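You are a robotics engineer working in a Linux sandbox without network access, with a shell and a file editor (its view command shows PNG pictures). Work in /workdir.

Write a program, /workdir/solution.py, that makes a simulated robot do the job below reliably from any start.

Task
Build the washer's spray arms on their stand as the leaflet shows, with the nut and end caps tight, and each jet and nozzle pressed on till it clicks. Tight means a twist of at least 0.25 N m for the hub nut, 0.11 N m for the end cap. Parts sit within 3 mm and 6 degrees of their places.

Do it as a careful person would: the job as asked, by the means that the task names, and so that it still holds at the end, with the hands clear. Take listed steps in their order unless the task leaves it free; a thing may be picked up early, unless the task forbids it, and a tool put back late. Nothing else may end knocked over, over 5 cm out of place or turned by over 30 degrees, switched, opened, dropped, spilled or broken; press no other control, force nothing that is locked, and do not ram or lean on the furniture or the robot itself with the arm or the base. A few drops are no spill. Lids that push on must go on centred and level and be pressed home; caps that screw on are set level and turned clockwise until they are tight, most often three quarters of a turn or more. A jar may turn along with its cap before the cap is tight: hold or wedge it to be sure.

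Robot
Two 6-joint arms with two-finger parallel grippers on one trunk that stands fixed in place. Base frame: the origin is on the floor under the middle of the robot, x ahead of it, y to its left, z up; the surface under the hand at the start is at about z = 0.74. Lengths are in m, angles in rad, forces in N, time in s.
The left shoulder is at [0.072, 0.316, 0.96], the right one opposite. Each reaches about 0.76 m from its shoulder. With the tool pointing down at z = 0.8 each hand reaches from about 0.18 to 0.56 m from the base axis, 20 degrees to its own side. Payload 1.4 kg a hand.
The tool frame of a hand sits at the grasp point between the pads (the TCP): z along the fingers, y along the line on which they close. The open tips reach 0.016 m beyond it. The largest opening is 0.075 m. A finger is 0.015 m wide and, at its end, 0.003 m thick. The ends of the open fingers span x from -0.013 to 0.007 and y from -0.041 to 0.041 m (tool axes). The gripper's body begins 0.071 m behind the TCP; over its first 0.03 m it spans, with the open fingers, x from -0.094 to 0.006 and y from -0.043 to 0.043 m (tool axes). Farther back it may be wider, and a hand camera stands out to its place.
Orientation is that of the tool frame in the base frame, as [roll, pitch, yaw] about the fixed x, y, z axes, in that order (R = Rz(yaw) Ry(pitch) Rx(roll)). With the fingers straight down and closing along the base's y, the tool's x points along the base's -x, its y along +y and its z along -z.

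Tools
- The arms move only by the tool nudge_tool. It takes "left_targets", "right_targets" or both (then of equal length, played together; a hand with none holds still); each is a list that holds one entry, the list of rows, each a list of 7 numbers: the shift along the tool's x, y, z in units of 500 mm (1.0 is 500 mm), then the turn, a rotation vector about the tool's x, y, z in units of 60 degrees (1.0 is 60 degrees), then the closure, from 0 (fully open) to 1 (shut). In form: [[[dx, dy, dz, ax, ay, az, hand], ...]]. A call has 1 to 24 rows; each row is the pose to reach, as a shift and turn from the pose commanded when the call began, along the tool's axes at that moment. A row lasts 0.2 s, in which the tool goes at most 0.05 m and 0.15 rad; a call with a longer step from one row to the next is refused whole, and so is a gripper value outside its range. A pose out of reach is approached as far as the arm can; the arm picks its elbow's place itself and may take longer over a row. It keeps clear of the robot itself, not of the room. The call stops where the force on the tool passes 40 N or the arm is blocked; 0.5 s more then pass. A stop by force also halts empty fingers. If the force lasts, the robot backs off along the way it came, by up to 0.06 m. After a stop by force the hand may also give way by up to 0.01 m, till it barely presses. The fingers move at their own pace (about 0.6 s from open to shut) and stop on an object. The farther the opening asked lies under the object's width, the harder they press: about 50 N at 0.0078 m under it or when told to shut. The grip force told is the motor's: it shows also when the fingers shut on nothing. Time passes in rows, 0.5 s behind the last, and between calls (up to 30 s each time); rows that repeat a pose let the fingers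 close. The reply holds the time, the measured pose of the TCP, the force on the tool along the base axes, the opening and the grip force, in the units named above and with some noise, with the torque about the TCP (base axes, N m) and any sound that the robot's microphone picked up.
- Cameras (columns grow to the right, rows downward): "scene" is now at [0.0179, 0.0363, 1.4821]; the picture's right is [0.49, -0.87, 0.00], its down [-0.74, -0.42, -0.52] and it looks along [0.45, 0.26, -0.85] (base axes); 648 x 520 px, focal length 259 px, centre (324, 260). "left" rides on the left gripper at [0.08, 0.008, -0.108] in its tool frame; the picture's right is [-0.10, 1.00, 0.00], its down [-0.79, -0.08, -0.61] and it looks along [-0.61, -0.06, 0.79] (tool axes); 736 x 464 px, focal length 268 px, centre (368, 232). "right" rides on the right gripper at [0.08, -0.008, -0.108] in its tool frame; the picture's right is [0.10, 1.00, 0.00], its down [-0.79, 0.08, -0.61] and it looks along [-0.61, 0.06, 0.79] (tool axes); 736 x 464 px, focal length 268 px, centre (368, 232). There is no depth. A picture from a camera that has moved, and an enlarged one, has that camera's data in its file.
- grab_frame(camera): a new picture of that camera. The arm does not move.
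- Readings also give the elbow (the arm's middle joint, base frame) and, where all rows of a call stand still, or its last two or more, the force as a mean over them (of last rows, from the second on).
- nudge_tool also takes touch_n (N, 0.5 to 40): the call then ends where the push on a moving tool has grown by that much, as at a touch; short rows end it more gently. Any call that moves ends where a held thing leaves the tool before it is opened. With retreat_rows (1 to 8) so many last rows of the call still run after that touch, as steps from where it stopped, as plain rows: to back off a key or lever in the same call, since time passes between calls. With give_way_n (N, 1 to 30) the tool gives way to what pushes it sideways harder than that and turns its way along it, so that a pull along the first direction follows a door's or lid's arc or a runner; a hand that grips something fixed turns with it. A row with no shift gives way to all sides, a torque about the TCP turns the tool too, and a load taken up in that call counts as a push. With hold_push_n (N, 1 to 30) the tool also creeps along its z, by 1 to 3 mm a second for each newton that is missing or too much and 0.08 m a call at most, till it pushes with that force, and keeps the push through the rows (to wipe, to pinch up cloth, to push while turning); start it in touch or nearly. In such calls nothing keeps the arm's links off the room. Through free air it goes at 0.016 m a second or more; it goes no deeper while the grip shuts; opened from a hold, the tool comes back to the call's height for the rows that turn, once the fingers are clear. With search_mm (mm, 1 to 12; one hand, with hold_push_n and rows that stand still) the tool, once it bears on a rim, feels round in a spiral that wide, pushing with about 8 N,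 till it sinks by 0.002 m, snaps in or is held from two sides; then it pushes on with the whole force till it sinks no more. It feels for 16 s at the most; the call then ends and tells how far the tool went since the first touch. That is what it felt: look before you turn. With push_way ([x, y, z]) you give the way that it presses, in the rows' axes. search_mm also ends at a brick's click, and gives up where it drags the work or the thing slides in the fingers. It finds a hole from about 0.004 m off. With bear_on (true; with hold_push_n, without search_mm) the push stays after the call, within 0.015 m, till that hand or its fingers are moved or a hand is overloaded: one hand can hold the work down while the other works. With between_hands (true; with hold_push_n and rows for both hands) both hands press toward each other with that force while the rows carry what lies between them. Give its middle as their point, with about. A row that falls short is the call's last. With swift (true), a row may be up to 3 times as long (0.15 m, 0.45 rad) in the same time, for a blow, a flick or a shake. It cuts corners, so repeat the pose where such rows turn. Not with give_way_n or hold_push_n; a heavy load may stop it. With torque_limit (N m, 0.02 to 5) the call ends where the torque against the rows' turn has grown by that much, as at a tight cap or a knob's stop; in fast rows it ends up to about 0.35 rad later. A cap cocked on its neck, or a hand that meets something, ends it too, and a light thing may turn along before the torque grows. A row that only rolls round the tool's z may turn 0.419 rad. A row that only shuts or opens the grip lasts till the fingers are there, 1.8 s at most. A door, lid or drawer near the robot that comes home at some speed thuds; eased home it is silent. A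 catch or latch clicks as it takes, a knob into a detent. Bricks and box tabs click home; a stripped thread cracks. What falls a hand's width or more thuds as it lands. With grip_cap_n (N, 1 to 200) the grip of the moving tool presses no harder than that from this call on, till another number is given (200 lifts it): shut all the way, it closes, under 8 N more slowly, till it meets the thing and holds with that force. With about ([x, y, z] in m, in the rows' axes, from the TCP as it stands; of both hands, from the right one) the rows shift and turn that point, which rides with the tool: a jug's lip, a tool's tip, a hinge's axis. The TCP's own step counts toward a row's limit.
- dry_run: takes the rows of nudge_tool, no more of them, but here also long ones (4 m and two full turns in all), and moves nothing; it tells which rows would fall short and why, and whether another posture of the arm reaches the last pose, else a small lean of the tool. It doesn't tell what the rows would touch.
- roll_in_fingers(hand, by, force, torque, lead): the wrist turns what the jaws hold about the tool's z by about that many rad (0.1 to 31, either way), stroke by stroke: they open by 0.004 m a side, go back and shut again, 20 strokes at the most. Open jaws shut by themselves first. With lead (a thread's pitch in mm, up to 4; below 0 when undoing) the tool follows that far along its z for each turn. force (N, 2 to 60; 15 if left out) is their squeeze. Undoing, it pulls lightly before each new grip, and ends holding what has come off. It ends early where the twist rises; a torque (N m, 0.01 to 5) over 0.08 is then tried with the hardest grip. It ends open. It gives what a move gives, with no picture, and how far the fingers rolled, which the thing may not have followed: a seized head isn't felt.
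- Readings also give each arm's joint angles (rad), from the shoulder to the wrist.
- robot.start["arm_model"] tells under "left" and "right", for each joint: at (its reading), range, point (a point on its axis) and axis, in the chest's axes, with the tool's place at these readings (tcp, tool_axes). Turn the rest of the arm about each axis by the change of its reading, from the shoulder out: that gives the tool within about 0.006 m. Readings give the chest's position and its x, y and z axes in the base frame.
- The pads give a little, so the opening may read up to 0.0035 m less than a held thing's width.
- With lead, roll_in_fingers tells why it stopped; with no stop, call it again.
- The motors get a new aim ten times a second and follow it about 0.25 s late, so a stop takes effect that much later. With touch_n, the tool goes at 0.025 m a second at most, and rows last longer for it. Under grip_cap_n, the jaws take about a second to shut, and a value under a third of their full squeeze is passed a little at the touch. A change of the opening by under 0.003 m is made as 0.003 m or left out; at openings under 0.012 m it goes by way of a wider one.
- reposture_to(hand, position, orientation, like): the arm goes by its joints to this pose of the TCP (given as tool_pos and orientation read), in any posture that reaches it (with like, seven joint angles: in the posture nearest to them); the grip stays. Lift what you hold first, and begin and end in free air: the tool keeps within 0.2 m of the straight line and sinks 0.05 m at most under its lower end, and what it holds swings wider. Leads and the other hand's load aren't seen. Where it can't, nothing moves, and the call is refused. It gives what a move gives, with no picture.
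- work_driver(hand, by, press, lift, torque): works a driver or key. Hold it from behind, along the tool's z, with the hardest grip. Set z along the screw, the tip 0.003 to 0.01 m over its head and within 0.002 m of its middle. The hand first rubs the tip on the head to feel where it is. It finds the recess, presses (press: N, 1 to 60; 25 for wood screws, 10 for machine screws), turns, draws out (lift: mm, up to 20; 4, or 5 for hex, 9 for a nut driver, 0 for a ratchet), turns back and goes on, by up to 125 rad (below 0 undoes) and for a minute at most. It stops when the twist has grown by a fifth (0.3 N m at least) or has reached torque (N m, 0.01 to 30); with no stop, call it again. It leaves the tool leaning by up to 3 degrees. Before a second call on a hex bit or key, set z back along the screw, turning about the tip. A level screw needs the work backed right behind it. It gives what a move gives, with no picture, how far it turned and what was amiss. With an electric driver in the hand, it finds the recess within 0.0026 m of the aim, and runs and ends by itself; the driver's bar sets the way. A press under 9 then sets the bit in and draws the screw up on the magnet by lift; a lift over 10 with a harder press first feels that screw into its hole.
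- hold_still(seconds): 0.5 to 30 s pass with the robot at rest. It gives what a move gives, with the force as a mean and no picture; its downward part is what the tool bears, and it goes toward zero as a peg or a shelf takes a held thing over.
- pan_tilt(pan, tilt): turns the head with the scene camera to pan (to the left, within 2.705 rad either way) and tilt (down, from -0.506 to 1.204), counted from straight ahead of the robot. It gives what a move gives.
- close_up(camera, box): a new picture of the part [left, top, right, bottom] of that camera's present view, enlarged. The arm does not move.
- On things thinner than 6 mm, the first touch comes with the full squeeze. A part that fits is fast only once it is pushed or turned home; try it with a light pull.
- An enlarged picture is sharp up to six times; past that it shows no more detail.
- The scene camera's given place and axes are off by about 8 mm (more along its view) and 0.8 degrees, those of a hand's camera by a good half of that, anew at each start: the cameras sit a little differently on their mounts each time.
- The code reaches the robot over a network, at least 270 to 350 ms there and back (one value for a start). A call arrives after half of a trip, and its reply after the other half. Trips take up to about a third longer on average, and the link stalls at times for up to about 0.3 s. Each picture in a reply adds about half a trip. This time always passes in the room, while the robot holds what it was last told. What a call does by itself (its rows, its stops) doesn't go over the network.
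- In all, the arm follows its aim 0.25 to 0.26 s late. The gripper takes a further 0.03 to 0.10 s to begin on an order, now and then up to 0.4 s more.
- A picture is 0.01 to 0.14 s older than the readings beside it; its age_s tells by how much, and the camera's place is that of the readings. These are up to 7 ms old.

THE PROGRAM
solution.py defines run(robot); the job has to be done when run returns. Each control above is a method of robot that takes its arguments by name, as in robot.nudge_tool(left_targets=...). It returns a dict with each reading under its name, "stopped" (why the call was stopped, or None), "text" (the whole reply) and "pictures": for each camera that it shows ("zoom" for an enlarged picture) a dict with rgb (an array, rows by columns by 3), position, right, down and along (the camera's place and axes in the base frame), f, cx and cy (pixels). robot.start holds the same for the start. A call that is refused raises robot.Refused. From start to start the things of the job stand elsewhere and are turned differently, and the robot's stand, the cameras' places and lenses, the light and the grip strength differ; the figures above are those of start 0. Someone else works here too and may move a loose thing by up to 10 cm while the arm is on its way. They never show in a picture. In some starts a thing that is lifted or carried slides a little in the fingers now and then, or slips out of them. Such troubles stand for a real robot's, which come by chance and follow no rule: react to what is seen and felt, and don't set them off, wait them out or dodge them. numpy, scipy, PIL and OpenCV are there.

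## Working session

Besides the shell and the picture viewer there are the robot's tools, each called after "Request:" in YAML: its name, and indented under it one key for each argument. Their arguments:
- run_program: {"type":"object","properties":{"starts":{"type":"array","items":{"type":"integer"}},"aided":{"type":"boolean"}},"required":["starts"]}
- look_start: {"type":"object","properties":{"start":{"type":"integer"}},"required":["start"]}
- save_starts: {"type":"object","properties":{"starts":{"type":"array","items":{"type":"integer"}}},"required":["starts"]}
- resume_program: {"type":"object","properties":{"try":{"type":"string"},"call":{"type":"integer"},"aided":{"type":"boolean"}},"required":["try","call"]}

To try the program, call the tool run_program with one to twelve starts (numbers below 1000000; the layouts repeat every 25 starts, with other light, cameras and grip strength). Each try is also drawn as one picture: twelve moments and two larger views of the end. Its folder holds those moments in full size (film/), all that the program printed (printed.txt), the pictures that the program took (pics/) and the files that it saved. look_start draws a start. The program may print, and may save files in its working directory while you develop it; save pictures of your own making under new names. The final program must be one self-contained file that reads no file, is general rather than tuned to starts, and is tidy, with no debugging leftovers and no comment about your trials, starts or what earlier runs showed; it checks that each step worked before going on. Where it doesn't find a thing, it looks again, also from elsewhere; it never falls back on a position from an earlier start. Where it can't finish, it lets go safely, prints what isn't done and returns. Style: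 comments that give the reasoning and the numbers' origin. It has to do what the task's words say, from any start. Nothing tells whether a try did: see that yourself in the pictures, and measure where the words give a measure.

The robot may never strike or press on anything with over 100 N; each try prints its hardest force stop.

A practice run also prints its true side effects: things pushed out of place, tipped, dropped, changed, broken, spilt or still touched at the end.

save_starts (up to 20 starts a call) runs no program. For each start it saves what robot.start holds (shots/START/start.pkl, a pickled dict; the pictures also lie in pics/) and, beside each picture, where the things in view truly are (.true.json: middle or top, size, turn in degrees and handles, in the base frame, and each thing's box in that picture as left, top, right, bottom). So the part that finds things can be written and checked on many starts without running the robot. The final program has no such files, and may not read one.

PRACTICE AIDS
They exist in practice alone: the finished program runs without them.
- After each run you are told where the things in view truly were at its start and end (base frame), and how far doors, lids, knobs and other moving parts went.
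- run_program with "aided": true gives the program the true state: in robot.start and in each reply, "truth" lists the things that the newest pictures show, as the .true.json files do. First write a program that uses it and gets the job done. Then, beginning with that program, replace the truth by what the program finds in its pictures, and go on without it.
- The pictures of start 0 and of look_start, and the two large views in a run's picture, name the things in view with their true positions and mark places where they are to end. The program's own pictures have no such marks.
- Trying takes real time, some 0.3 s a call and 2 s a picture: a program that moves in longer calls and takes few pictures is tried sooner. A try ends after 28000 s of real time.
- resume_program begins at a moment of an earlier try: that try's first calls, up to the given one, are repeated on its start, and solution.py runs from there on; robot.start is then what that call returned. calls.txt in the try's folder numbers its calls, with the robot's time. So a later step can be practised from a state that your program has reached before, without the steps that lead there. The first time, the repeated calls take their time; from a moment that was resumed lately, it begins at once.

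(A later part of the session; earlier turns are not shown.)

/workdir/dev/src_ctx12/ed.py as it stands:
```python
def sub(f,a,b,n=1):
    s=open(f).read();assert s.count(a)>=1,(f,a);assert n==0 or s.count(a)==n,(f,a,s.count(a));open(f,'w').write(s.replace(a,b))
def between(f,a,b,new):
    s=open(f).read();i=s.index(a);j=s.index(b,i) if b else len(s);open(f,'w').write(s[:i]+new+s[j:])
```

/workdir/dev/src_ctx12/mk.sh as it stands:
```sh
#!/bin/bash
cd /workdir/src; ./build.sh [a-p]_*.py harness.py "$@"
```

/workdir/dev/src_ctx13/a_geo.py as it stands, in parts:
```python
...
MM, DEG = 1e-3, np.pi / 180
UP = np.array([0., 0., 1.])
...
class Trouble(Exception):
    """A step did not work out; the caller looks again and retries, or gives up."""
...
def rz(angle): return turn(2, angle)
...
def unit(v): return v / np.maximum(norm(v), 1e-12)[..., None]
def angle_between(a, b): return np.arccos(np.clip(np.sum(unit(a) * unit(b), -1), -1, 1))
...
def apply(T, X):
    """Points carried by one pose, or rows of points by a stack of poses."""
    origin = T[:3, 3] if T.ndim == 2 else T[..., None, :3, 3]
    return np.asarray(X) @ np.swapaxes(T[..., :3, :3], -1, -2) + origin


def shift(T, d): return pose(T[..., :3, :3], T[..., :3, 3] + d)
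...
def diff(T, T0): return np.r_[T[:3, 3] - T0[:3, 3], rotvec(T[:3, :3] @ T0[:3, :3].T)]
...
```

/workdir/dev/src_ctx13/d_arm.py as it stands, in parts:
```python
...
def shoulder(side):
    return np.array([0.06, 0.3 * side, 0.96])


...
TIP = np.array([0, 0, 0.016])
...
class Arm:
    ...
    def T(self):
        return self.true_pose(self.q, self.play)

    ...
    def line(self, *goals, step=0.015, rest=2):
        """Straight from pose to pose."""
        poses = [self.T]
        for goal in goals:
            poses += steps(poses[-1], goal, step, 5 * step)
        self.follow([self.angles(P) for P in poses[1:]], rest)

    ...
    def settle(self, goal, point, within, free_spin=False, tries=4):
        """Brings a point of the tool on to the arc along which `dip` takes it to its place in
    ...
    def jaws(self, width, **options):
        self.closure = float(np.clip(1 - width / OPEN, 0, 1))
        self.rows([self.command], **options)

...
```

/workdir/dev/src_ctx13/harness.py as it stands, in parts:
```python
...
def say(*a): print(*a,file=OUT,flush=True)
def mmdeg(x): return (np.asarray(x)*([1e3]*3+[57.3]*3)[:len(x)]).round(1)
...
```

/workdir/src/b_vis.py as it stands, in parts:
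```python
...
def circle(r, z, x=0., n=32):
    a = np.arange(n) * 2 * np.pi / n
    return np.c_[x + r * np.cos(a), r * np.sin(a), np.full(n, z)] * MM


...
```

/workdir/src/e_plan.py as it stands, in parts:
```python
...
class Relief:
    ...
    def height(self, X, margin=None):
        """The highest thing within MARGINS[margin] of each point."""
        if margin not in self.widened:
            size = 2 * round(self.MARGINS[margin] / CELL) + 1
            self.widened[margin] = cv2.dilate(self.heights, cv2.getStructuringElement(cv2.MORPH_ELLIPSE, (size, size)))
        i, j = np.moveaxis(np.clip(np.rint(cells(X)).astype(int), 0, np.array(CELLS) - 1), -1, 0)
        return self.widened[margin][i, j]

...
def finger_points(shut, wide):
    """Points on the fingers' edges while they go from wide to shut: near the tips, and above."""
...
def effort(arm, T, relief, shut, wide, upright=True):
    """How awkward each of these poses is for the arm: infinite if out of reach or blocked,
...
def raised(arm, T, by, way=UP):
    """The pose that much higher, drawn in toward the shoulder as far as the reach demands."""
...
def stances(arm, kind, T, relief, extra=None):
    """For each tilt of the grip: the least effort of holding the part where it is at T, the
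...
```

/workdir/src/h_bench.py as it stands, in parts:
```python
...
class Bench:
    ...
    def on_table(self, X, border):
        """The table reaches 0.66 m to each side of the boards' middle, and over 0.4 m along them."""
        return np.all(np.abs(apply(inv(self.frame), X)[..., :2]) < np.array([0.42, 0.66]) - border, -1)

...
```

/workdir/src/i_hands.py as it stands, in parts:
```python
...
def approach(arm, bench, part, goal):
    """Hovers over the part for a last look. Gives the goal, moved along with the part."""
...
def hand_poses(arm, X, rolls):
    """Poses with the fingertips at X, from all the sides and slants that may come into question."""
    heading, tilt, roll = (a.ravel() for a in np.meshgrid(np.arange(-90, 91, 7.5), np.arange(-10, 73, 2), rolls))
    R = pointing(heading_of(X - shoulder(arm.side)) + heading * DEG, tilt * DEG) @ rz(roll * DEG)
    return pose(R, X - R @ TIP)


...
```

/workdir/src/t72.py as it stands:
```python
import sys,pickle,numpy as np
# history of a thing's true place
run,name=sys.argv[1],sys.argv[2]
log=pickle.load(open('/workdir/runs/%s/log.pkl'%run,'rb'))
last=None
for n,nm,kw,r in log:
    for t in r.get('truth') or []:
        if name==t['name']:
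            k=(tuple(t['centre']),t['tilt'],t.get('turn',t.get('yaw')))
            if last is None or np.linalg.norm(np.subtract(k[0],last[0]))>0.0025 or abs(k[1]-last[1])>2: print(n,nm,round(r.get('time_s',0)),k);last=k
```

```bash
cd /workdir/src; grep -n "arm\|rake\|SETB\|blocker\|pinch\|shut" ../runs/045_start6/out.txt | grep -v "truth\|cand \|locate" | sed 's/  */ /g' | cut -c1-170 | head -50; python t72.py 045_start6 'rinse arm' | head -20
```

```text
6: arm places 0.0 [(0.28, array([0.46, 0.34])), (0.24, array([0.49, 0.3 ])), (0.28, array([0.58, 0.4 ])), (0.3, array([0.3 , 0.42]))]
11: arm places 1.5707963267948966 [(0.57, array([0.54, 0.3 ])), (0.25, array([0.44, 0.34])), (0.23, array([0.46, 0.29])), (0.18, array([0.32, 0.67]))]
12: found rinse arm 0.57 [0.5411 0.3048 0.7704] 90
84:---- seat 3 rinse arm
88: inspect rinse arm 0.5 [ 3. 0. -1.8] [ 0.6689 -0.7433 -0.0019] ground 0.7465
89: blocker None
90: rake 1.3 left [-20.1 22.3 0. ] tilt 34 [-0.5002 0.6611 -0.5592]
92: hover rinse arm 0.54 [-0.3 0. -0.5 0.1 0.2 0. ]
94: raked [-15.2 19.3 3.7 -1.6 -1.4 -0.3]
98: inspect rinse arm 0.79 [-9. 9.6 -6.6] [-0.0033 0.0088 1. ] ground 0.7554
99: blocker None
100: rake 0.1 left [-33.5 -37.1 0. ] tilt 60 [-0.6765 0.7365 -0. ]
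102: hover rinse arm 0.7 [ 0.6 0.2 -1.6 -0.1 -0. 0.4]
105: raked [-29.3 -33.9 -1.1 0.4 -1. 0.8]
109: inspect rinse arm 0.74 [5.2 8.3 1.1] [0.0013 0.0034 1. ] ground 0.7571
110: blocker None
111: rake -0.9 left [-45.4 -20.8 0. ] tilt 58 [-0.4358 0.9001 -0. ]
113: hover rinse arm 0.7 [ 0.3 -1. -1.7 0.1 -0. 0.5]
116: raked [-42. -19.8 -0.7 -0.2 -1.6 0.3]
119: inspect rinse arm 0.79 [11.8 6.4 -2.1] [ 0.0031 -0.0021 1. ] ground 0.7541
120: blocker None
121: rake -0.9 left [-45.6 -20.6 0. ] tilt 60 [-0.5447 0.8386 -0. ]
123: hover rinse arm 0.77 [-0.6 -0.4 -1.3 0.1 0.2 0.1]
126: raked [-40.3 -20.1 -0.9 0.2 -1.6 0.4]
129: inspect rinse arm 0.78 [13.1 6. -1.3] [ 0.005 -0.0101 0.9999] ground 0.7549
130: blocker None
131: rake -0.9 left [-45.7 -20.3 0. ] tilt 60 [-0.5402 0.8415 -0. ]
133: hover rinse arm 0.76 [-0.8 -0.6 -1.7 0. 0.1 0.1]
136: raked [-41.3 -20.3 -0.7 -0.2 -1.8 0.6]
139: inspect rinse arm 0.78 [11.7 5.2 -0.4] [-0.0003 -0.0039 1. ] ground 0.7555
140: blocker None
141: rake -1.0 left [-50. -0.9 0. ] tilt 58 [-0.3995 0.9167 -0. ]
143: hover rinse arm 0.73 [-1.7 -0.7 -1.6 0.1 0.2 0. ]
146: raked [-46.1 -0. -0.8 0. -1.5 0.3]
149: inspect rinse arm 0.78 [15.4 0.4 -2.2] [ 0.0037 -0.0042 1. ] ground 0.7541
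150: blocker None
151: rake -1.0 left [-50. -0.8 0. ] tilt 58 [-0.3983 0.9173 -0. ]
153: hover rinse arm 0.74 [-1.2 -0.6 -1.6 0.2 0.2 -0. ]
156: raked [-51.1 2.5 -4. 0.5 -0.7 1.1]
159: inspect rinse arm 0.5 [7.1 7. 2.9] [-0.4317 0.4848 0.7607] ground 0.7464
160: blocker None
161: rake 1.9 left [ 20. -22.4 0. ] tilt 50 [-0.9727 0.2321 -0. ]
163: hover rinse arm 0.45 [-3.3 -2.7 0.1 1.8 -0. 0.4]
168: raked [ 19.2 -22. -4.7 -0.4 -0.1 0.1]
171: inspect rinse arm 0.77 [-1.4 11.7 -7.6] [-0.4272 0.4144 0.8036] ground 0.7394
172: blocker None
173: rake 2.0 left [ 21.5 -20.9 0. ] tilt 50 [-0.9724 0.2334 -0. ]
175: hover rinse arm 0.66 [-1. 2.5 -0.1 -0.4 -0.2 -0.1]
179: raked [ 21.7 -19.8 -3.8 -0. -0.1 0.3]
182: inspect rinse arm 0.78 [-9.5 8.4 -0.8] [-0.3863 0.3808 0.8401] ground 0.7402
222 reposture_to 498 ((0.556, 0.287, 0.77), 90, 41.0)
238 nudge_tool 540 ((0.549, 0.295, 0.773), 62, 41.0)
239 nudge_tool 542 ((0.537, 0.308, 0.768), 0, 41.0)
247 nudge_tool 564 ((0.53, 0.301, 0.768), 0, 42.0)
256 nudge_tool 588 ((0.523, 0.299, 0.768), 0, 41.0)
265 nudge_tool 613 ((0.517, 0.296, 0.768), 0, 41.0)
274 nudge_tool 638 ((0.509, 0.293, 0.768), 0, 41.0)
283 nudge_tool 663 ((0.504, 0.292, 0.768), 0, 41.0)
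292 nudge_tool 689 ((0.493, 0.298, 0.765), 42, 42.0)
293 nudge_tool 690 ((0.491, 0.3, 0.763), 39, 43.0)
311 nudge_tool 732 ((0.489, 0.302, 0.762), 33, 43.0)
319 nudge_tool 751 ((0.489, 0.303, 0.76), 26, 43.0)
357 nudge_tool 832 ((0.488, 0.305, 0.758), 18, 44.0)
```

```bash
cd /workdir/src; cat > /tmp/e.py <<'E'
from ed import *
between('i_hands.py','def rake(','def drag_stand','''def pulls(arms, bench, part, arm, relief):
    """The ways to draw a part: where the fingertips begin, their stroke, and its cost."""
    kind, X = part.kind, part.middle
    rim = apply(part.T, kind.points[np.abs(kind.points[:, 0]) < 0.6 * kind.width])
    top, home = rim[:, 2].max(), unit((shoulder(arm.side) - X) * [1, 1, 0])
    if not kind.round and part.T[2, 2] < np.cos(20 * DEG):
        # A spray arm that is rolled over is drawn toward its underside, on to which it then falls.
        way = unit(-part.T[:3, 2] * [1, 1, 0])
        behind = 0.004 - ((rim[rim[:, 2] > top - 0.006] - X) @ way).min()
        yield np.r_[(X - behind * way)[:2], top - 0.003], 0.03 * way, 0
        return
    for angle in np.arange(-180, 180, 22.5) * DEG:
        way = rz(angle) @ home
        path = X + np.arange(1, 11)[:, None] * 0.005 * way
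        clear = relief.height(path[:, None] + circle(kind.width / 2 / MM, 0, n=8), 0).max(1) < rim[:, 2].min() + 0.003
        length = 0.005 * np.argmin(np.r_[clear & bench.on_table(path, 0.05), False])
        if length > 0.015 and kind.round:
            yield np.r_[(X - 0.6 * kind.width * way)[:2], top], length * way, 2 * angle ** 2 + 100 * (0.05 - length)
        elif length > 0.015:
            # One that lies flat is hooked by the hole in its hub, and drawn to where it can be gripped.
            there = shift(part.T, (length - 0.01) * way)
            yield np.r_[X[:2], top - 0.002], length * way, min(min(stances(a, kind, there, relief)[0].min() for a in arms), 20)


def rake(arms, bench, part):
    """Draws a part some centimetres nearer, or away from its neighbours, with the shut fingers
    on the far edge of its top. On its side the hand reaches 3 cm farther than it can grip."""
    kind, relief, options = part.kind, bench.relief(part), []
    for arm in arms:
        for X, stroke, cost in pulls(arms, bench, part, arm, relief):
            P = hand_poses(arm, X, [-90, 0, 90])
            P = shift(P, (X[2] - apply(P, finger_points(0, 0)[0])[..., 2].min(1))[:, None] * UP)
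            cost += sum(effort(arm, shift(P, d - 0.004 * UP), relief, 0, 0, upright=False) for d in (0, stroke))
            cost += 2 * P[:, :3, 2] @ (unit(stroke) if kind.round else 4 * UP)
            options.append((cost.min(), arm, P[cost.argmin()], stroke))
    cost, arm, goal, stroke = min(options, key=first, default=(np.inf, None, None, None))
    if not np.isfinite(cost):
        raise Trouble('no hand can get at the %s' % kind.name)
    say('   rake', round(cost, 1), arm.hand, mmdeg(stroke), 'tilt', round(angle_between(goal[:3, 2], -UP) / DEG), goal[:3, 0])  #DBG
    arm.jaws(0)
    goal = approach(arm, bench, part, goal)
    arm.line(raised(arm, goal, 0.025), raised(arm, goal, 0.006))
    arm.settle(goal, TIP, 2 * MM)
    arm.line(shift(goal, -0.004 * UP), shift(goal, stroke - 0.005 * UP), step=0.005)
    say('   raked', mmdeg(diff(arm.T, goal)))  #DBG
    arm.line(raised(arm, arm.T, 0.04))
    part.T = shift(part.T, (0.4 if kind.round else 0.7) * stroke)       # it slips from under the fingers at some point


''')
E
PYTHONPATH=. python /tmp/e.py; ./mk.sh y_res.py; python lint.py
```

```text
twice []
```

Request:
resume_program:
  try: "036_start6"
  call: 221
  aided: true

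```text
start 6: the program ran to its end; ended at 664 s after 78 calls; force stops 0; side effects: none; picture: runs/046_start6/film.png
truly, at the start (base frame, m): arm stand middle [0.388, 0.434, 0.802], turned 140.0 degrees; bearing ring middle [0.18, 0.854, 0.752], turned -86.0 degrees; wash arm middle [0.216, 0.626, 0.772], turned 45.0 degrees; arm spacer middle [0.671, 0.159, 0.756], turned -132.0 degrees; rinse arm middle [0.541, 0.301, 0.768], turned 45.0 degrees; thrust washer middle [0.605, 0.18, 0.76], turned -45.0 degrees; hub nut middle [0.392, 0.137, 0.75], turned -94.0 degrees; end cap middle [0.024, 0.645, 0.757], turned 91.0 degrees; end cap middle [0.074, 0.668, 0.757], turned -45.0 degrees; wash jet middle [0.02, 0.541, 0.751], turned 55.0 degrees; wash jet middle [0.117, 0.619, 0.757], turned -45.0 degrees; wash jet middle [0.193, 0.691, 0.757], turned 76.0 degrees; wash jet middle [0.105, 0.749, 0.757], turned 33.0 degrees; rinse nozzle middle [0.426, 0.175, 0.757], turned 148.0 degrees; rinse nozzle middle [0.53, 0.205, 0.757], turned -45.0 degrees; rinse nozzle middle [0.561, 0.239, 0.757], turned 64.0 degrees
truly, at the end (base frame, m): arm stand middle [0.388, 0.434, 0.802], turned 140.0 degrees; bearing ring middle [0.388, 0.434, 0.784], turned 154.0 degrees; wash arm middle [0.387, 0.434, 0.804], turned -40.0 degrees; arm spacer middle [0.386, 0.434, 0.818], turned -150.0 degrees; rinse arm middle [0.387, 0.434, 0.839], turned 50.0 degrees; thrust washer middle [0.605, 0.18, 0.76], turned -45.0 degrees; hub nut middle [0.392, 0.137, 0.75], turned -94.0 degrees; end cap middle [0.024, 0.645, 0.757], turned 91.0 degrees; end cap middle [0.074, 0.668, 0.757], turned -45.0 degrees; wash jet middle [0.117, 0.619, 0.757], turned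 -45.0 degrees; wash jet middle [0.193, 0.691, 0.757], turned 76.0 degrees; wash jet middle [0.105, 0.749, 0.757], turned 33.0 degrees; rinse nozzle middle [0.426, 0.175, 0.757], turned 149.0 degrees; rinse nozzle middle [0.53, 0.205, 0.757], turned -45.0 degrees; rinse nozzle middle [0.561, 0.239, 0.757], turned 64.0 degrees; rinse nozzle middle [0.752, 0.332, 0.757], turned 175.0 degrees
done
```

```bash
cd /workdir/src; r=$(ls -d ../runs/0*_start6 | tail -1); echo $r; grep -n "arm\|rake\|SETB\|blocker\|pinch\|shut" $r/out.txt | grep -v "truth\|cand \|locate\|places" | sed 's/  */ /g' | cut -c1-150 | head -40; python t72.py $(basename $r) 'rinse arm' | head -20
```

```text
../runs/046_start6
12: found rinse arm 0.57 [0.5411 0.3048 0.7704] 90
84:---- seat 3 rinse arm
88: inspect rinse arm 0.5 [ 3. 0.2 -1.8] [ 0.6693 -0.743 -0.0028] ground 0.7465
89: blocker None
90: rake -7.4 left [-20.1 22.3 -0. ] tilt 8 [-0.1371 -0.9906 -0. ]
92: hover rinse arm 0.44 [-1.4 1.4 -0.6 0.1 -1.1 0.5]
96: raked [-12.6 19. 2.5 -1.3 -1.8 -0.3]
99: inspect rinse arm 0.45 [ 15.7 -17.2 -0.1] [ 0.6656 -0.7463 -0.0021] ground 0.7474
100: blocker None
101: rake -7.4 left [-20. 22.4 -0. ] tilt 8 [-0.1374 -0.9905 -0. ]
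103: hover rinse arm 0.45 [-1.1 1.3 0.6 1.3 -0.2 0.4]
107: raked [-12.6 16.4 4.7 -1.3 -1.8 -0.3]
110: inspect rinse arm 0.48 [ 15. -17.1 -1.6] [ 0.6654 -0.7464 -0.0051] ground 0.7466
111: blocker None
112: rake -7.4 left [-20. 22.4 -0. ] tilt 8 [-0.1374 -0.9905 -0. ]
114: hover rinse arm 0.49 [-1.2 1.6 -1.1 1.7 -0.7 0.3]
117: raked [-14.7 20. 4.3 -1.3 -1.3 -0.2]
120: inspect rinse arm 0.82 [-1.5 1.3 -6. ] [-0.0002 -0.0052 1. ] ground 0.7554
121: blocker None
122: rake -7.2 left [ 37.1 -33.5 0. ] tilt 8 [-0.2102 -0.9777 -0. ]
124: hover rinse arm 0.62 [-1.3 0.3 -1.7 0.1 0.1 0.3]
126: raked [ 30.1 -28.9 -5.6 1.3 1.7 0.2]
130: inspect rinse arm 0.8 [-1.8 3.3 0. ] [-0.0009 -0.0002 1. ] ground 0.7562
131: plan rinse arm 3.6 left tilts [10, 10] roomy 1 1 to None
133: hover rinse arm 0.62 [-1.8 0.5 -0.7 -0. 0.3 0.2]
140: shut 0.0436 57.7 [-2.4 -0.2 -4.2 0.1 1.2 -0.3]
141: grip rinse arm 0.54 0.81 change [-1.2 0. -0.4 0.1 -0. 0.4] middle [-4.1 0. 8.8] width 0.0436
144: grip rinse arm 0.63 0.77 change [ 0.2 0.4 0.3 -0. -0.1 0. ] middle [-3.9 0.5 9.1] width 0.0436
159: mounted rinse arm 0.64 0.83 [-0. 0.3 -1.4 -0.2 -0. -0.2] [0.64 0.62 0.64 0.63 0.58 0.52 0.42 0.24 0.2 0.13 0.1 0.06 0.06 0.01 0.01 0.01 0.01]
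160:=== checkpoint rinse arm call 297 t 657
222 reposture_to 498 ((0.556, 0.287, 0.77), 90, 41.0)
246 nudge_tool 562 ((0.552, 0.291, 0.772), 75, 41.0)
247 nudge_tool 563 ((0.556, 0.287, 0.77), 90, 41.0)
255 nudge_tool 582 ((0.548, 0.297, 0.772), 58, 41.0)
256 nudge_tool 584 ((0.537, 0.308, 0.768), 0, 41.0)
263 nudge_tool 604 ((0.562, 0.287, 0.769), 20, 41.0)
264 nudge_tool 606 ((0.56, 0.288, 0.768), 0, 40.0)
277 nudge_tool 631 ((0.559, 0.29, 0.803), 1, 40.0)
279 nudge_tool 635 ((0.389, 0.436, 0.891), 0, 50.0)
283 nudge_tool 640 ((0.388, 0.432, 0.862), 0, 50.0)
284 nudge_tool 641 ((0.392, 0.434, 0.865), 1, 49.0)
287 nudge_tool 644 ((0.39, 0.434, 0.859), 0, 49.0)
290 nudge_tool 650 ((0.388, 0.434, 0.845), 2, 50.0)
291 nudge_tool 651 ((0.388, 0.434, 0.842), 2, 50.0)
292 nudge_tool 653 ((0.387, 0.434, 0.839), 0, 50.0)
```

```bash
cd /workdir/src; ls; wc -l [a-q]_*.py; cat y_res.py; cat mk.sh build.sh
```

```text
a_geo.py
b_vis.py
build.sh
c_parts.py
d_arm.py
dbg.py
e_plan.py
ed.py
f.sh
f_cal.py
fake.py
g_find.py
h_bench.py
harness.py
i_hands.py
j_mount.py
k_survey.py
l_job.py
lay.py
lint.py
m.py
mk.sh
o.sh
q_run.py
r1.py
r2.py
r3.py
r4.py
replay.py
s.sh
shp.py
shp2.py
sv.py
t1.py
t10.py
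t11.py
t12.py
t13.py
t14.py
t15.py
t16.py
t17.py
t18.py
t19.py
t2.py
t20.py
t21.py
t22.py
t23.py
t24.py
t25.py
t26.py
t27.py
t28.py
t29.py
t3.py
t30.py
t31.py
t32.py
t33.py
t34.py
t35.py
t36.py
t37.py
t38.py
t39.py
t4.py
t40.py
t41.py
t42.py
t43.py
t44.py
t45.py
t46.py
t47.py
t48.py
t49.py
t5.py
t50.py
t51.py
t52.py
t53.py
t54.py
t55.py
t56.py
t57.py
t58.py
t59.py
t6.py
t60.py
t61.py
t62.py
t63.py
t64.py
t65.py
t66.py
t67.py
t68.py
t69.py
t7.py
t70.py
t71.py
t72.py
t73.py
t74.py
t75.py
t76.py
t77.py
t78.py
t79.py
t8.py
t9.py
w.txt
w1.txt
w2.txt
x_truth.py
y_e10.py
y_e11.py
y_e12.py
y_e13.py
y_e14.py
y_e15.py
y_e7.py
y_e8.py
y_e9.py
y_p1.py
y_res.py
y_run.py
y_s1.py
z_exp.py
    82 a_geo.py
   283 b_vis.py
    89 c_parts.py
   370 d_arm.py
   228 e_plan.py
    96 f_cal.py
    94 g_find.py
   274 h_bench.py
   352 i_hands.py
   262 j_mount.py
   291 k_survey.py
   179 l_job.py
    12 q_run.py
  2612 total
from l_job import *
# (checkpoint, look again, last seat)
CASES=[('041_start30/ck/0200.pkl',False,4),('041_start42/ck/0234.pkl',False,4),('036_start6/ck/0221.pkl',True,4)]
def run(robot):
    robot=Spy(robot);job=None
    for path,again,last in CASES:
        n=int(path[-8:-4]);r=[e[3] for e in pickle.load(open('/workdir/runs/%s/log.pkl'%path.split('/')[0],'rb')) if e[0]<=n and 'left_tool_pos' in e[3]][-1]
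        if abs(robot.start.get('time_s',-9)-r['time_s'])<5 or len(CASES)==1: break
    else: print('no case');return
    try:
        job=thaw('/workdir/runs/'+path,robot);job.lenience=0
        for a in job.arms: a.believe(a.errors)
        for a in job.arms: a.take(robot.start) if 'left_tool_pos' in robot.start else 0
        if again: job.recover()
        for seat in job.bench.seats[job.done:last]:
            say('---- seat',job.done,seat.kind.name);job.persist(job.fill,seat,tries=4);job.done+=1;checkpoint(job,seat.kind.name)
        print('done')
    except Trouble as e: print('Not done:',e,job.done)
    except Exception: say(traceback.format_exc());print(traceback.format_exc()[-600:])
    try: job.withdraw()
    except Exception: say(traceback.format_exc());print(traceback.format_exc()[-300:])
    say('end',STATE);dump()
#!/bin/bash
cd /workdir/src; ./build.sh [a-p]_*.py harness.py "$@"
#!/bin/bash
cd /workdir/src; cat "$@" | grep -v '^from [a-z]_[a-z]* import \*' > ../solution.py; python -m py_compile ../solution.py
```

```bash
cd /workdir/src; cat i_hands.py
```

```text
from h_bench import *
# ---------------------------------------------------------------- taking and laying down

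HOVER = 0.055
PARK = np.array([0, -0.5, 1.3, 0.8, 0, 0])      # folded over the shoulder, where it hides least from the head


def fold(arm, relief):
    travel(arm, arm.true_pose(PARK, 0), relief, rest=0)
    arm.parked = True


def park(arm, bench):
    if not arm.parked:
        fold(arm, bench.relief())


def wake(arm, bench):
    """Only one arm is over the table at a time."""
    park(arm.other, bench)
    if arm.parked:
        arm.restate()       # a stop of the other arm resets this one's command, too
        arm.parked = False


def go(arm, goal, bench, rest=3):
    wake(arm, bench)
    travel(arm, goal, bench.relief(), rest)


def go_to_any(arm, goals, bench):
    """Goes to the first of these poses to which there is a way. Gives whether there was one."""
    for goal in goals[:4]:
        with contextlib.suppress(NoWay):
            go(arm, goal, bench)
            return True
    return False


def span_of(kind, reach):
    return min(2 * (kind.radius + reach) + kind.height, 0.4)


def refit_surroundings(view, bench, part):
    """The fingers pass within millimetres of boards and neighbours, so those are measured in the
    same picture as the part."""
    for i, T in enumerate(bench.boards):
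        if np.all(np.abs(apply(inv(T), part.middle)[:2]) < (0.175 + 0.05, 0.11 + 0.05)):
            prior = stiffness(np.eye(3), [0.004, 0.004, 0.002], [0.002, 0.002, 0.01])
            behind = view.behind(view.hiders + [(p.kind.shape, p.T) for p in bench.loose()])
            seen, share, _ = refine([behind], BOARD, T, T, prior, np.array([8, 6, 4, 2.5, 1.5]) * MM, DARK, 1500)
            say('      board', i, round(share, 2), mmdeg(diff(seen, T)))  #DBG
            if share > 0.6:
                bench.boards[i] = level(seen)
    for other in bench.loose():
        if other is not part and other.kind.round and norm(other.middle - part.middle) < 0.04 + other.kind.radius + part.kind.width / 2:
            rating, T = locate(view, other.kind, other.middle, flat(lowest(other.kind, other.T)), 0.008, [other.T[:3, :3]])
            if rating > other.kind.convincing:
                other.T = shift(other.T, (middle(other.kind, T) - other.middle) * [1, 1, 0])


def inspect(arms, bench, part):
    """Finds how a part lies, from close by; if need be from a second side."""
    kind, relief = part.kind, bench.relief()
    arm = min(arms, key=lambda arm: norm(part.middle - shoulder(arm.side)))
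    places = viewpoints(arm, part.middle + kind.height / 2 * UP, relief, 0.19 if kind.round else 0.24)
    others = [P for P in places if angle_between(P[:3, 0], places[0][:3, 0]) > 0.7] or places
    for place, reach in zip(places[:1] + others[:1], (0.016, 0.035)):
        go(arm, place, bench)
        view = arm.look(part.middle, max(0.13, span_of(kind, reach + 0.005)), bench.assembly())
        refit_surroundings(view, bench, part)
        view.hiders += bench.edges()
        ground = bench.ground(kind)
        rating, T = locate(view, kind, part.middle, ground, reach, attitudes(kind, part.T[:3, :3]))
        say('   inspect', kind.name, round(rating, 2), mmdeg(middle(kind, T) - part.middle), T[:3, 2], 'ground', round(lowest(kind, T), 4))  #DBG
        show(view, [(kind.shape, T)] + [(BOARD + r + p, B) for r, p, B in zip(RESTS, PEGS, bench.boards)], 'inspect %s %.2f' % (kind.name, rating), count=kind.edge_count * 3); keep(view, 'inspect', kind=kind, pose=T)  #DBG
        if rating > kind.convincing + kind.lookalike / 2:
            part.T = squared(kind, T, ground)
            return
    bench.letdowns.append((kind, part.middle))
    raise Trouble('the %s is not where it was' % kind.name)


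def fit_grip(view, kind, T, expected, trust):
    """The pose of a part in the fingers at T, its rating and the share of its edges that are met.
    The pads centre and square it, but it may lie anywhere along them, and may swivel. An outline
    alone may pass a swivel off as a change of distance, so a poor fit is tried from other starts,
    and has to beat the expected pose by `trust`."""
    X = middle(kind, expected)
    search = Search(view.patch(X, min(kind.radius, 0.12) + 0.022, np.clip(kind.radius / 28, 0.3 * MM, MM)), kind.tint)

    def fit(start, guess, prior, reaches, bonus):
        seen, share, _ = refine([view], kind.shape, start, guess, prior, np.array(reaches) * MM, kind.tint, 2 * kind.edge_count)
        rating = search.map(kind.shape, seen, 0, kind.edge_count)[0, 0]
        return share + rating + bonus, seen, rating, share

    fits = [fit(expected, expected, stiffness(np.eye(3), 0.0001, 0.002), [0.5, 0.35], trust)]
    prior = stiffness(T[:3, :3], [0.004, 0.002, 0.004], [0.03, 0.1, 0.03])
    for swivel, farther in itertools.product((0, -1, 1, -2, 2, -3, 3), (0, -0.003, 0.003)):
        guess = pose(rotm(swivel * (10 if kind.round else 2) * DEG * T[:3, 1]), X) @ shift(expected, -X)
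        start = search.best(kind.shape, shift(guess, farther * unit(X - view.eye)), 0.008)[1]
        fits.append(fit(start, guess, prior, [2, 1.3, 0.8, 0.5, 0.35], -0.02 * abs(swivel) - 5 * abs(farther)))
        if fits[-1][3] > (0.88 if kind.round else 0.65):
            break
    return max(fits, key=first)[1:]


def see_grip(arm, trust=0.15):
    """Measures how the part sits between the fingers. Once that is known it seldom changes, while
    the light does; a part that has truly slid fits its old pose worse by 0.4 or more."""
    part, T = arm.held, arm.T
    kind, expected = part.kind, T @ part.grip
    view = arm.look(middle(kind, expected), span_of(kind, 0.012))
    seen, rating, share = fit_grip(view, kind, T, expected, trust)
    say('   grip', kind.name, round(rating, 2), round(share, 2), 'change', mmdeg(diff(inv(T) @ seen, part.grip)), 'middle', mmdeg(middle(kind, inv(T) @ seen)), 'width', arm.width)  #DBG
    show(view, [(kind.shape, seen)], 'grip %s %.2f' % (kind.name, rating), count=kind.edge_count * 3); keep(view, 'grip', kind=kind, pose=seen, tool=T, width=arm.width)  #DBG
    if arm.width < kind.width - 0.005 or rating < kind.convincing - 0.15 and share < 0.5:
        raise Trouble('the %s is no longer in the fingers' % kind.name)
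    part.grip = inv(T) @ seen


def approach(arm, bench, part, goal):
    """Hovers over the part for a last look. Gives the goal, moved along with the part."""
    kind, ground = part.kind, flat(lowest(part.kind, part.T))
    go(arm, backed(arm, goal, HOVER), bench)
    view = arm.look(part.middle, span_of(kind, 0.022), bench.assembly() + bench.edges())
    rating, T = locate(view, kind, part.middle, ground, 0.018, [part.T[:3, :3]])
    say('   hover', kind.name, round(rating, 2), mmdeg(diff(T, part.T)))  #DBG
    show(view, [(kind.shape, T)], 'hover %s %.2f' % (kind.name, rating), count=kind.edge_count * 3); keep(view, 'hover', kind=kind, pose=T)  #DBG
    if not kind.reversible and rating < kind.convincing + 0.1:
        other = locate(view, kind, part.middle, ground, 0.018, attitudes(kind, T[:3, :3]))
        say('   other way round', round(other[0], 2))  #DBG
        apart = angle_between(other[1][:3, 2], T[:3, 2])
        if other[0] > max(rating + 0.1, kind.convincing) and apart > (20 if kind.round else 2) * DEG:
            part.T = squared(kind, other[1], ground)
            raise NoWay('the %s lies otherwise than it seemed' % kind.name)
    if rating < kind.convincing - 0.1:
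        raise Trouble('the %s has been moved' % kind.name)
    # The size in the picture tells the height only to 2 mm, and a grip too high is worse than one too low.
    X = middle(kind, T)
    T = shift(T, view.on_level(view.project(X), min(X[2], (X[2] + part.middle[2]) / 2)) - X)
    goal = shift(goal, middle(kind, T) - part.middle) if kind.round else T @ inv(part.T) @ goal
    part.T = T
    return within_reach(arm, goal, 0.003)


def pick(arm, bench, part, stance, slack=0.002):
    """Takes the part; the fingers may stay `slack` wider than it is."""
    kind, (goal, roomy) = part.kind, stance
    arm.jaws(opening(kind, roomy))
    goal = approach(arm, bench, part, goal)
    arm.line(backed(arm, goal, 0.03), backed(arm, goal, 0.006 * (1 - abs(goal[2, 1]))))
    arm.poise(goal, TIP, 1.3 * MM, kind.round and abs(part.T[2, 2]) > 0.9, -0.002)
    high = arm.dip(goal, TIP)
    grip = inv(arm.T) @ part.T
    if high < 0.007:
        arm.jaws(0)
    say('   shut', arm.width, arm.reply[arm.hand + '_finger_force'], mmdeg(diff(arm.T, goal)))  #DBG
    if high >= 0.007 or not -0.004 < arm.width - kind.width < slack:
        arm.jaws(opening(kind, roomy))
        arm.line(backed(arm, arm.T, HOVER))
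        bench.letdowns.append((kind, part.middle))
        raise Trouble('the fingers missed the %s' % kind.name)
    part.grip, part.perched, arm.held = shift(grip, [0, -middle(kind, grip)[1], 0]), False, part
    arm.line(raised(arm, arm.T, 0.04), rest=3)


def let_go(arm, roomy, rise=0.04):
    part = arm.held
    part.T = arm.T @ part.grip
    arm.jaws(max(opening(part.kind, roomy), min(arm.width + 0.01, OPEN)))
    arm.held = part.grip = None
    arm.line(backed(arm, arm.T, rise), rest=1)


def off_table(arm, T):
    """Poses raised as far as it takes to keep the fingertips from digging into the table."""
    low = apply(T, finger_points(arm.width, arm.width)[0])[..., 2].min(-1, keepdims=True)
    return shift(T, np.maximum(TABLE - 2 * MM - low, 0) * UP)


def lay(arm, goal, X, roomy):
    """Lets the held part down on the table at X, with the hand turned as in `goal`."""
    part = arm.held
    # Aiming 1.5 mm too low costs under a newton, and spares the part a fall.
    down = resting(part.kind, (goal @ part.grip)[:3, :3], X, flat(TABLE - 1.5 * MM))
    goal = within_reach(arm, off_table(arm, down @ inv(part.grip)), 0.02)
    arm.line(raised(arm, goal, 0.02), raised(arm, goal, 0.008))
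    arm.dip(goal, TIP)
    say('   put', mmdeg(diff(arm.T, goal)))  #DBG
    let_go(arm, roomy)


def put(arm, bench, stance, T):
    part, (goal, roomy) = arm.held, stance
    go(arm, raised(arm, goal, 0.04), bench)
    see_grip(arm)
    lay(arm, goal, middle(part.kind, T), roomy)
    part.T = resting(part.kind, T[:3, :3], part.middle, flat(TABLE))


def set_down(arm, bench):
    """Lays the held part on a free spot: a spray arm flat, a round part leaning as it does now,
    or else with the hand upright."""
    part = arm.held
    part.T = arm.T @ part.grip
    leans = (part.T[:3, :3], pointing(0) @ part.grip[:3, :3]) if part.kind.round else (np.eye(3),)
    poses = np.reshape(places_for(bench, part, [rz(a) @ R for R in leans for a in np.arange(0, 360, 20) * DEG]), (-1, 4, 4))
    goals = off_table(arm, poses @ inv(part.grip))
    cost = effort(arm, shift(goals, 0.004 * UP), bench.relief(), arm.width, opening(part.kind, True))
    cost += 3 * norm(goals[:, :3, 3] - arm.T[:3, 3]) + 20 * norm(poses[:, 2, :3] - part.T[2, :3])
    cost += near_trunk(poses[:, :3, 3])
    if not np.isfinite(cost).any():
        raise Trouble('found no place to lay the %s down' % part.kind.name)
    best = cost.argmin()
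    go(arm, raised(arm, goals[best], 0.04), bench)
    lay(arm, goals[best], middle(part.kind, poses[best]), True)


def lower_and_open(arm, bench):
    """The last resort: lets the held part down on whatever is under it."""
    skin = apply(arm.T @ arm.held.grip, arm.held.kind.skin)
    with contextlib.suppress(Trouble):
        arm.dip(shift(arm.T, -max(bench.relief().gap(skin, 0), 0) * UP), TIP)
    let_go(arm, True)


def hand_poses(arm, X, rolls):
    """Poses with the fingertips at X, from all the sides and slants that may come into question."""
    heading, tilt, roll = (a.ravel() for a in np.meshgrid(np.arange(-90, 91, 7.5), np.arange(-10, 73, 2), rolls))
    R = pointing(heading_of(X - shoulder(arm.side)) + heading * DEG, tilt * DEG) @ rz(roll * DEG)
    return pose(R, X - R @ TIP)


def snatch(arms, bench, part):
    """Takes a part by any grip that holds, such as end to end, and lays it down nearer.
    Gives whether there was such a grip."""
    kind, relief, options = part.kind, bench.relief(part), []
    diagonal = np.hypot(kind.width, kind.height)
    for arm, depth, high in itertools.product(arms, (6, 3), (2, 5, 8)):
        # Fingertips that end at the middle would squirt the part out; their lower corners have to get down to it.
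        P = hand_poses(arm, part.middle + high * MM * UP, [-15, 0, 15]) @ pose(p=[0, 0, depth * MM])
        corners = apply(P, [TIP])[:, 0, 2] - 7 * MM * np.abs(P[:, 2, 0]) + kind.width / 2 * np.abs(P[:, 2, 1])
        askew = np.sin(2 * angle_between(P[:, :3, 1], part.T[:3, 2])) ** 2
        cost = effort(arm, P, relief, kind.width, opening(kind, True)) + 2 * askew + np.abs(P[:, 2, 0]) - depth / 2 + high / 4
        cost[corners > part.middle[2] + 1.5 * MM] = np.inf
        options.append((cost.min(), arm, P[cost.argmin()]))
    cost, arm, goal = min(options, key=first)
    say('   snatch', round(cost, 1), arm.hand, 'tilt', round(angle_between(goal[:3, 2], -UP) / DEG), 'askew', round(angle_between(goal[:3, 1], part.T[:3, 2]) / DEG), goal[2, 1].round(2), mmdeg(apply(goal, TIP) - part.middle))  #DBG
    if np.isfinite(cost):
        pick(arm, bench, part, (goal, True), diagonal + 0.002 - kind.width)
        set_down(arm, bench)
    return np.isfinite(cost)


def pinch(arms, bench, part):
    """Takes a leaning spray arm less deeply than usual, so that the lower finger keeps off the
    ground, and lays it flat. Gives whether there was such a grip."""
    relief = bench.relief(part)
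    for shallower in (1.5, 3, 4.5):
        options = [(*stance, arm) for arm in arms
                   for stance in zip(*stances(arm, part.kind, part.T @ pose(p=shallower * MM * UP), relief))]
        cost, goal, roomy, arm = min(options, key=first)
        if np.isfinite(cost):
            say('   pinch', shallower, round(cost, 1), arm.hand, roomy)  #DBG
            pick(arm, bench, part, (goal, roomy))
            see_grip(arm, 0)
            set_down(arm, bench)
            return True
    return False


def pulls(arms, bench, part, arm, relief):
    """The ways to draw a part: where the fingertips begin, their stroke, and its cost."""
    kind, X = part.kind, part.middle
    rim = apply(part.T, kind.points[np.abs(kind.points[:, 0]) < 0.6 * kind.width])
    top, home = rim[:, 2].max(), unit((shoulder(arm.side) - X) * [1, 1, 0])
    if not kind.round and part.T[2, 2] < np.cos(20 * DEG):
        # A spray arm that is rolled over is drawn toward its underside, on to which it then falls.
        way = unit(-part.T[:3, 2] * [1, 1, 0])
        behind = 0.004 - ((rim[rim[:, 2] > top - 0.006] - X) @ way).min()
        yield np.r_[(X - behind * way)[:2], top - 0.003], 0.03 * way, 0
        return
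    for angle in np.arange(-180, 180, 22.5) * DEG:
        way = rz(angle) @ home
        path = X + np.arange(1, 11)[:, None] * 0.005 * way
        clear = relief.height(path[:, None] + circle(kind.width / 2 / MM, 0, n=8), 0).max(1) < rim[:, 2].min() + 0.003
        length = 0.005 * np.argmin(np.r_[clear & bench.on_table(path, 0.05), False])
        if length > 0.015 and kind.round:
            yield np.r_[(X - 0.6 * kind.width * way)[:2], top], length * way, 2 * angle ** 2 + 100 * (0.05 - length)
        elif length > 0.015:
            # One that lies flat is hooked by the hole in its hub, and drawn to where it can be gripped.
            there = shift(part.T, (length - 0.01) * way)
            yield np.r_[X[:2], top - 0.002], length * way, min(min(stances(a, kind, there, relief)[0].min() for a in arms), 20)


def rake(arms, bench, part):
    """Draws a part some centimetres nearer, or away from its neighbours, with the shut fingers
    on the far edge of its top. On its side the hand reaches 3 cm farther than it can grip."""
    kind, relief, options = part.kind, bench.relief(part), []
    for arm in arms:
        for X, stroke, cost in pulls(arms, bench, part, arm, relief):
            P = hand_poses(arm, X, [-90, 0, 90])
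            P = shift(P, (X[2] - apply(P, finger_points(0, 0)[0])[..., 2].min(1))[:, None] * UP)
            cost += sum(effort(arm, shift(P, d - 0.004 * UP), relief, 0, 0, upright=False) for d in (0, stroke))
            cost += 2 * P[:, :3, 2] @ (unit(stroke) if kind.round else 4 * UP)
            options.append((cost.min(), arm, P[cost.argmin()], stroke))
    cost, arm, goal, stroke = min(options, key=first, default=(np.inf, None, None, None))
    if not np.isfinite(cost):
        raise Trouble('no hand can get at the %s' % kind.name)
    say('   rake', round(cost, 1), arm.hand, mmdeg(stroke), 'tilt', round(angle_between(goal[:3, 2], -UP) / DEG), goal[:3, 0])  #DBG
    arm.jaws(0)
    goal = approach(arm, bench, part, goal)
    arm.line(raised(arm, goal, 0.025), raised(arm, goal, 0.006))
    arm.settle(goal, TIP, 2 * MM)
    arm.line(shift(goal, -0.004 * UP), shift(goal, stroke - 0.005 * UP), step=0.005)
    say('   raked', mmdeg(diff(arm.T, goal)))  #DBG
    arm.line(raised(arm, arm.T, 0.04))
    part.T = shift(part.T, (0.4 if kind.round else 0.7) * stroke)       # it slips from under the fingers at some point


def drag_stand(arm, bench, grip, way):
    """Slides the stand along the table by its post."""
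    arm.jaws(0.05)
    go(arm, raised(arm, bench.stand.T @ grip, 0.1), bench)
    T = see_stand(arm, bench)
    goal = T @ grip
    arm.line(raised(arm, goal, 0.06), goal)
    arm.settle(goal, TIP, 2 * MM)
    arm.jaws(0)
    say('   post', arm.width, mmdeg(diff(arm.T, goal)))  #DBG
    if arm.width > 0.012:
        grip = inv(T) @ arm.T
        # The first steps only bend the soft joints, till they pull with the 20 N that it takes.
        path = steps(T, shift(way[-1], (T[2, 3] - TABLE) * UP), 0.02, 0.07)
        for P in path[:1] + path + path[-1:]:
            arm.strain(P @ grip)
            say('   dragged', mmdeg(diff(arm.T, P @ grip)), arm.reply[arm.hand + '_force'], arm.width)  #DBG
        arm.relax()
        bench.stand.T = level(arm.T @ inv(grip))
    arm.jaws(0.05)
    arm.line(raised(arm, arm.T, 0.1), rest=3)
    bench.stand.T = level(see_stand(arm, bench))


def see_stand(arm, bench):
    view = arm.look(bench.stand.T[:3, 3] + 0.03 * UP, 0.26, bench.assembly(bench.stand))
    seen = sight_stand(view, bench.stand.T, 0.025, 31 * DEG)
    show(view, [(STAND.shape, seen[0] if seen else bench.stand.T)], 'stand', count=1500)  #DBG
    if not seen:
        raise Trouble('the stand is not where it was')
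    return seen[0]
```

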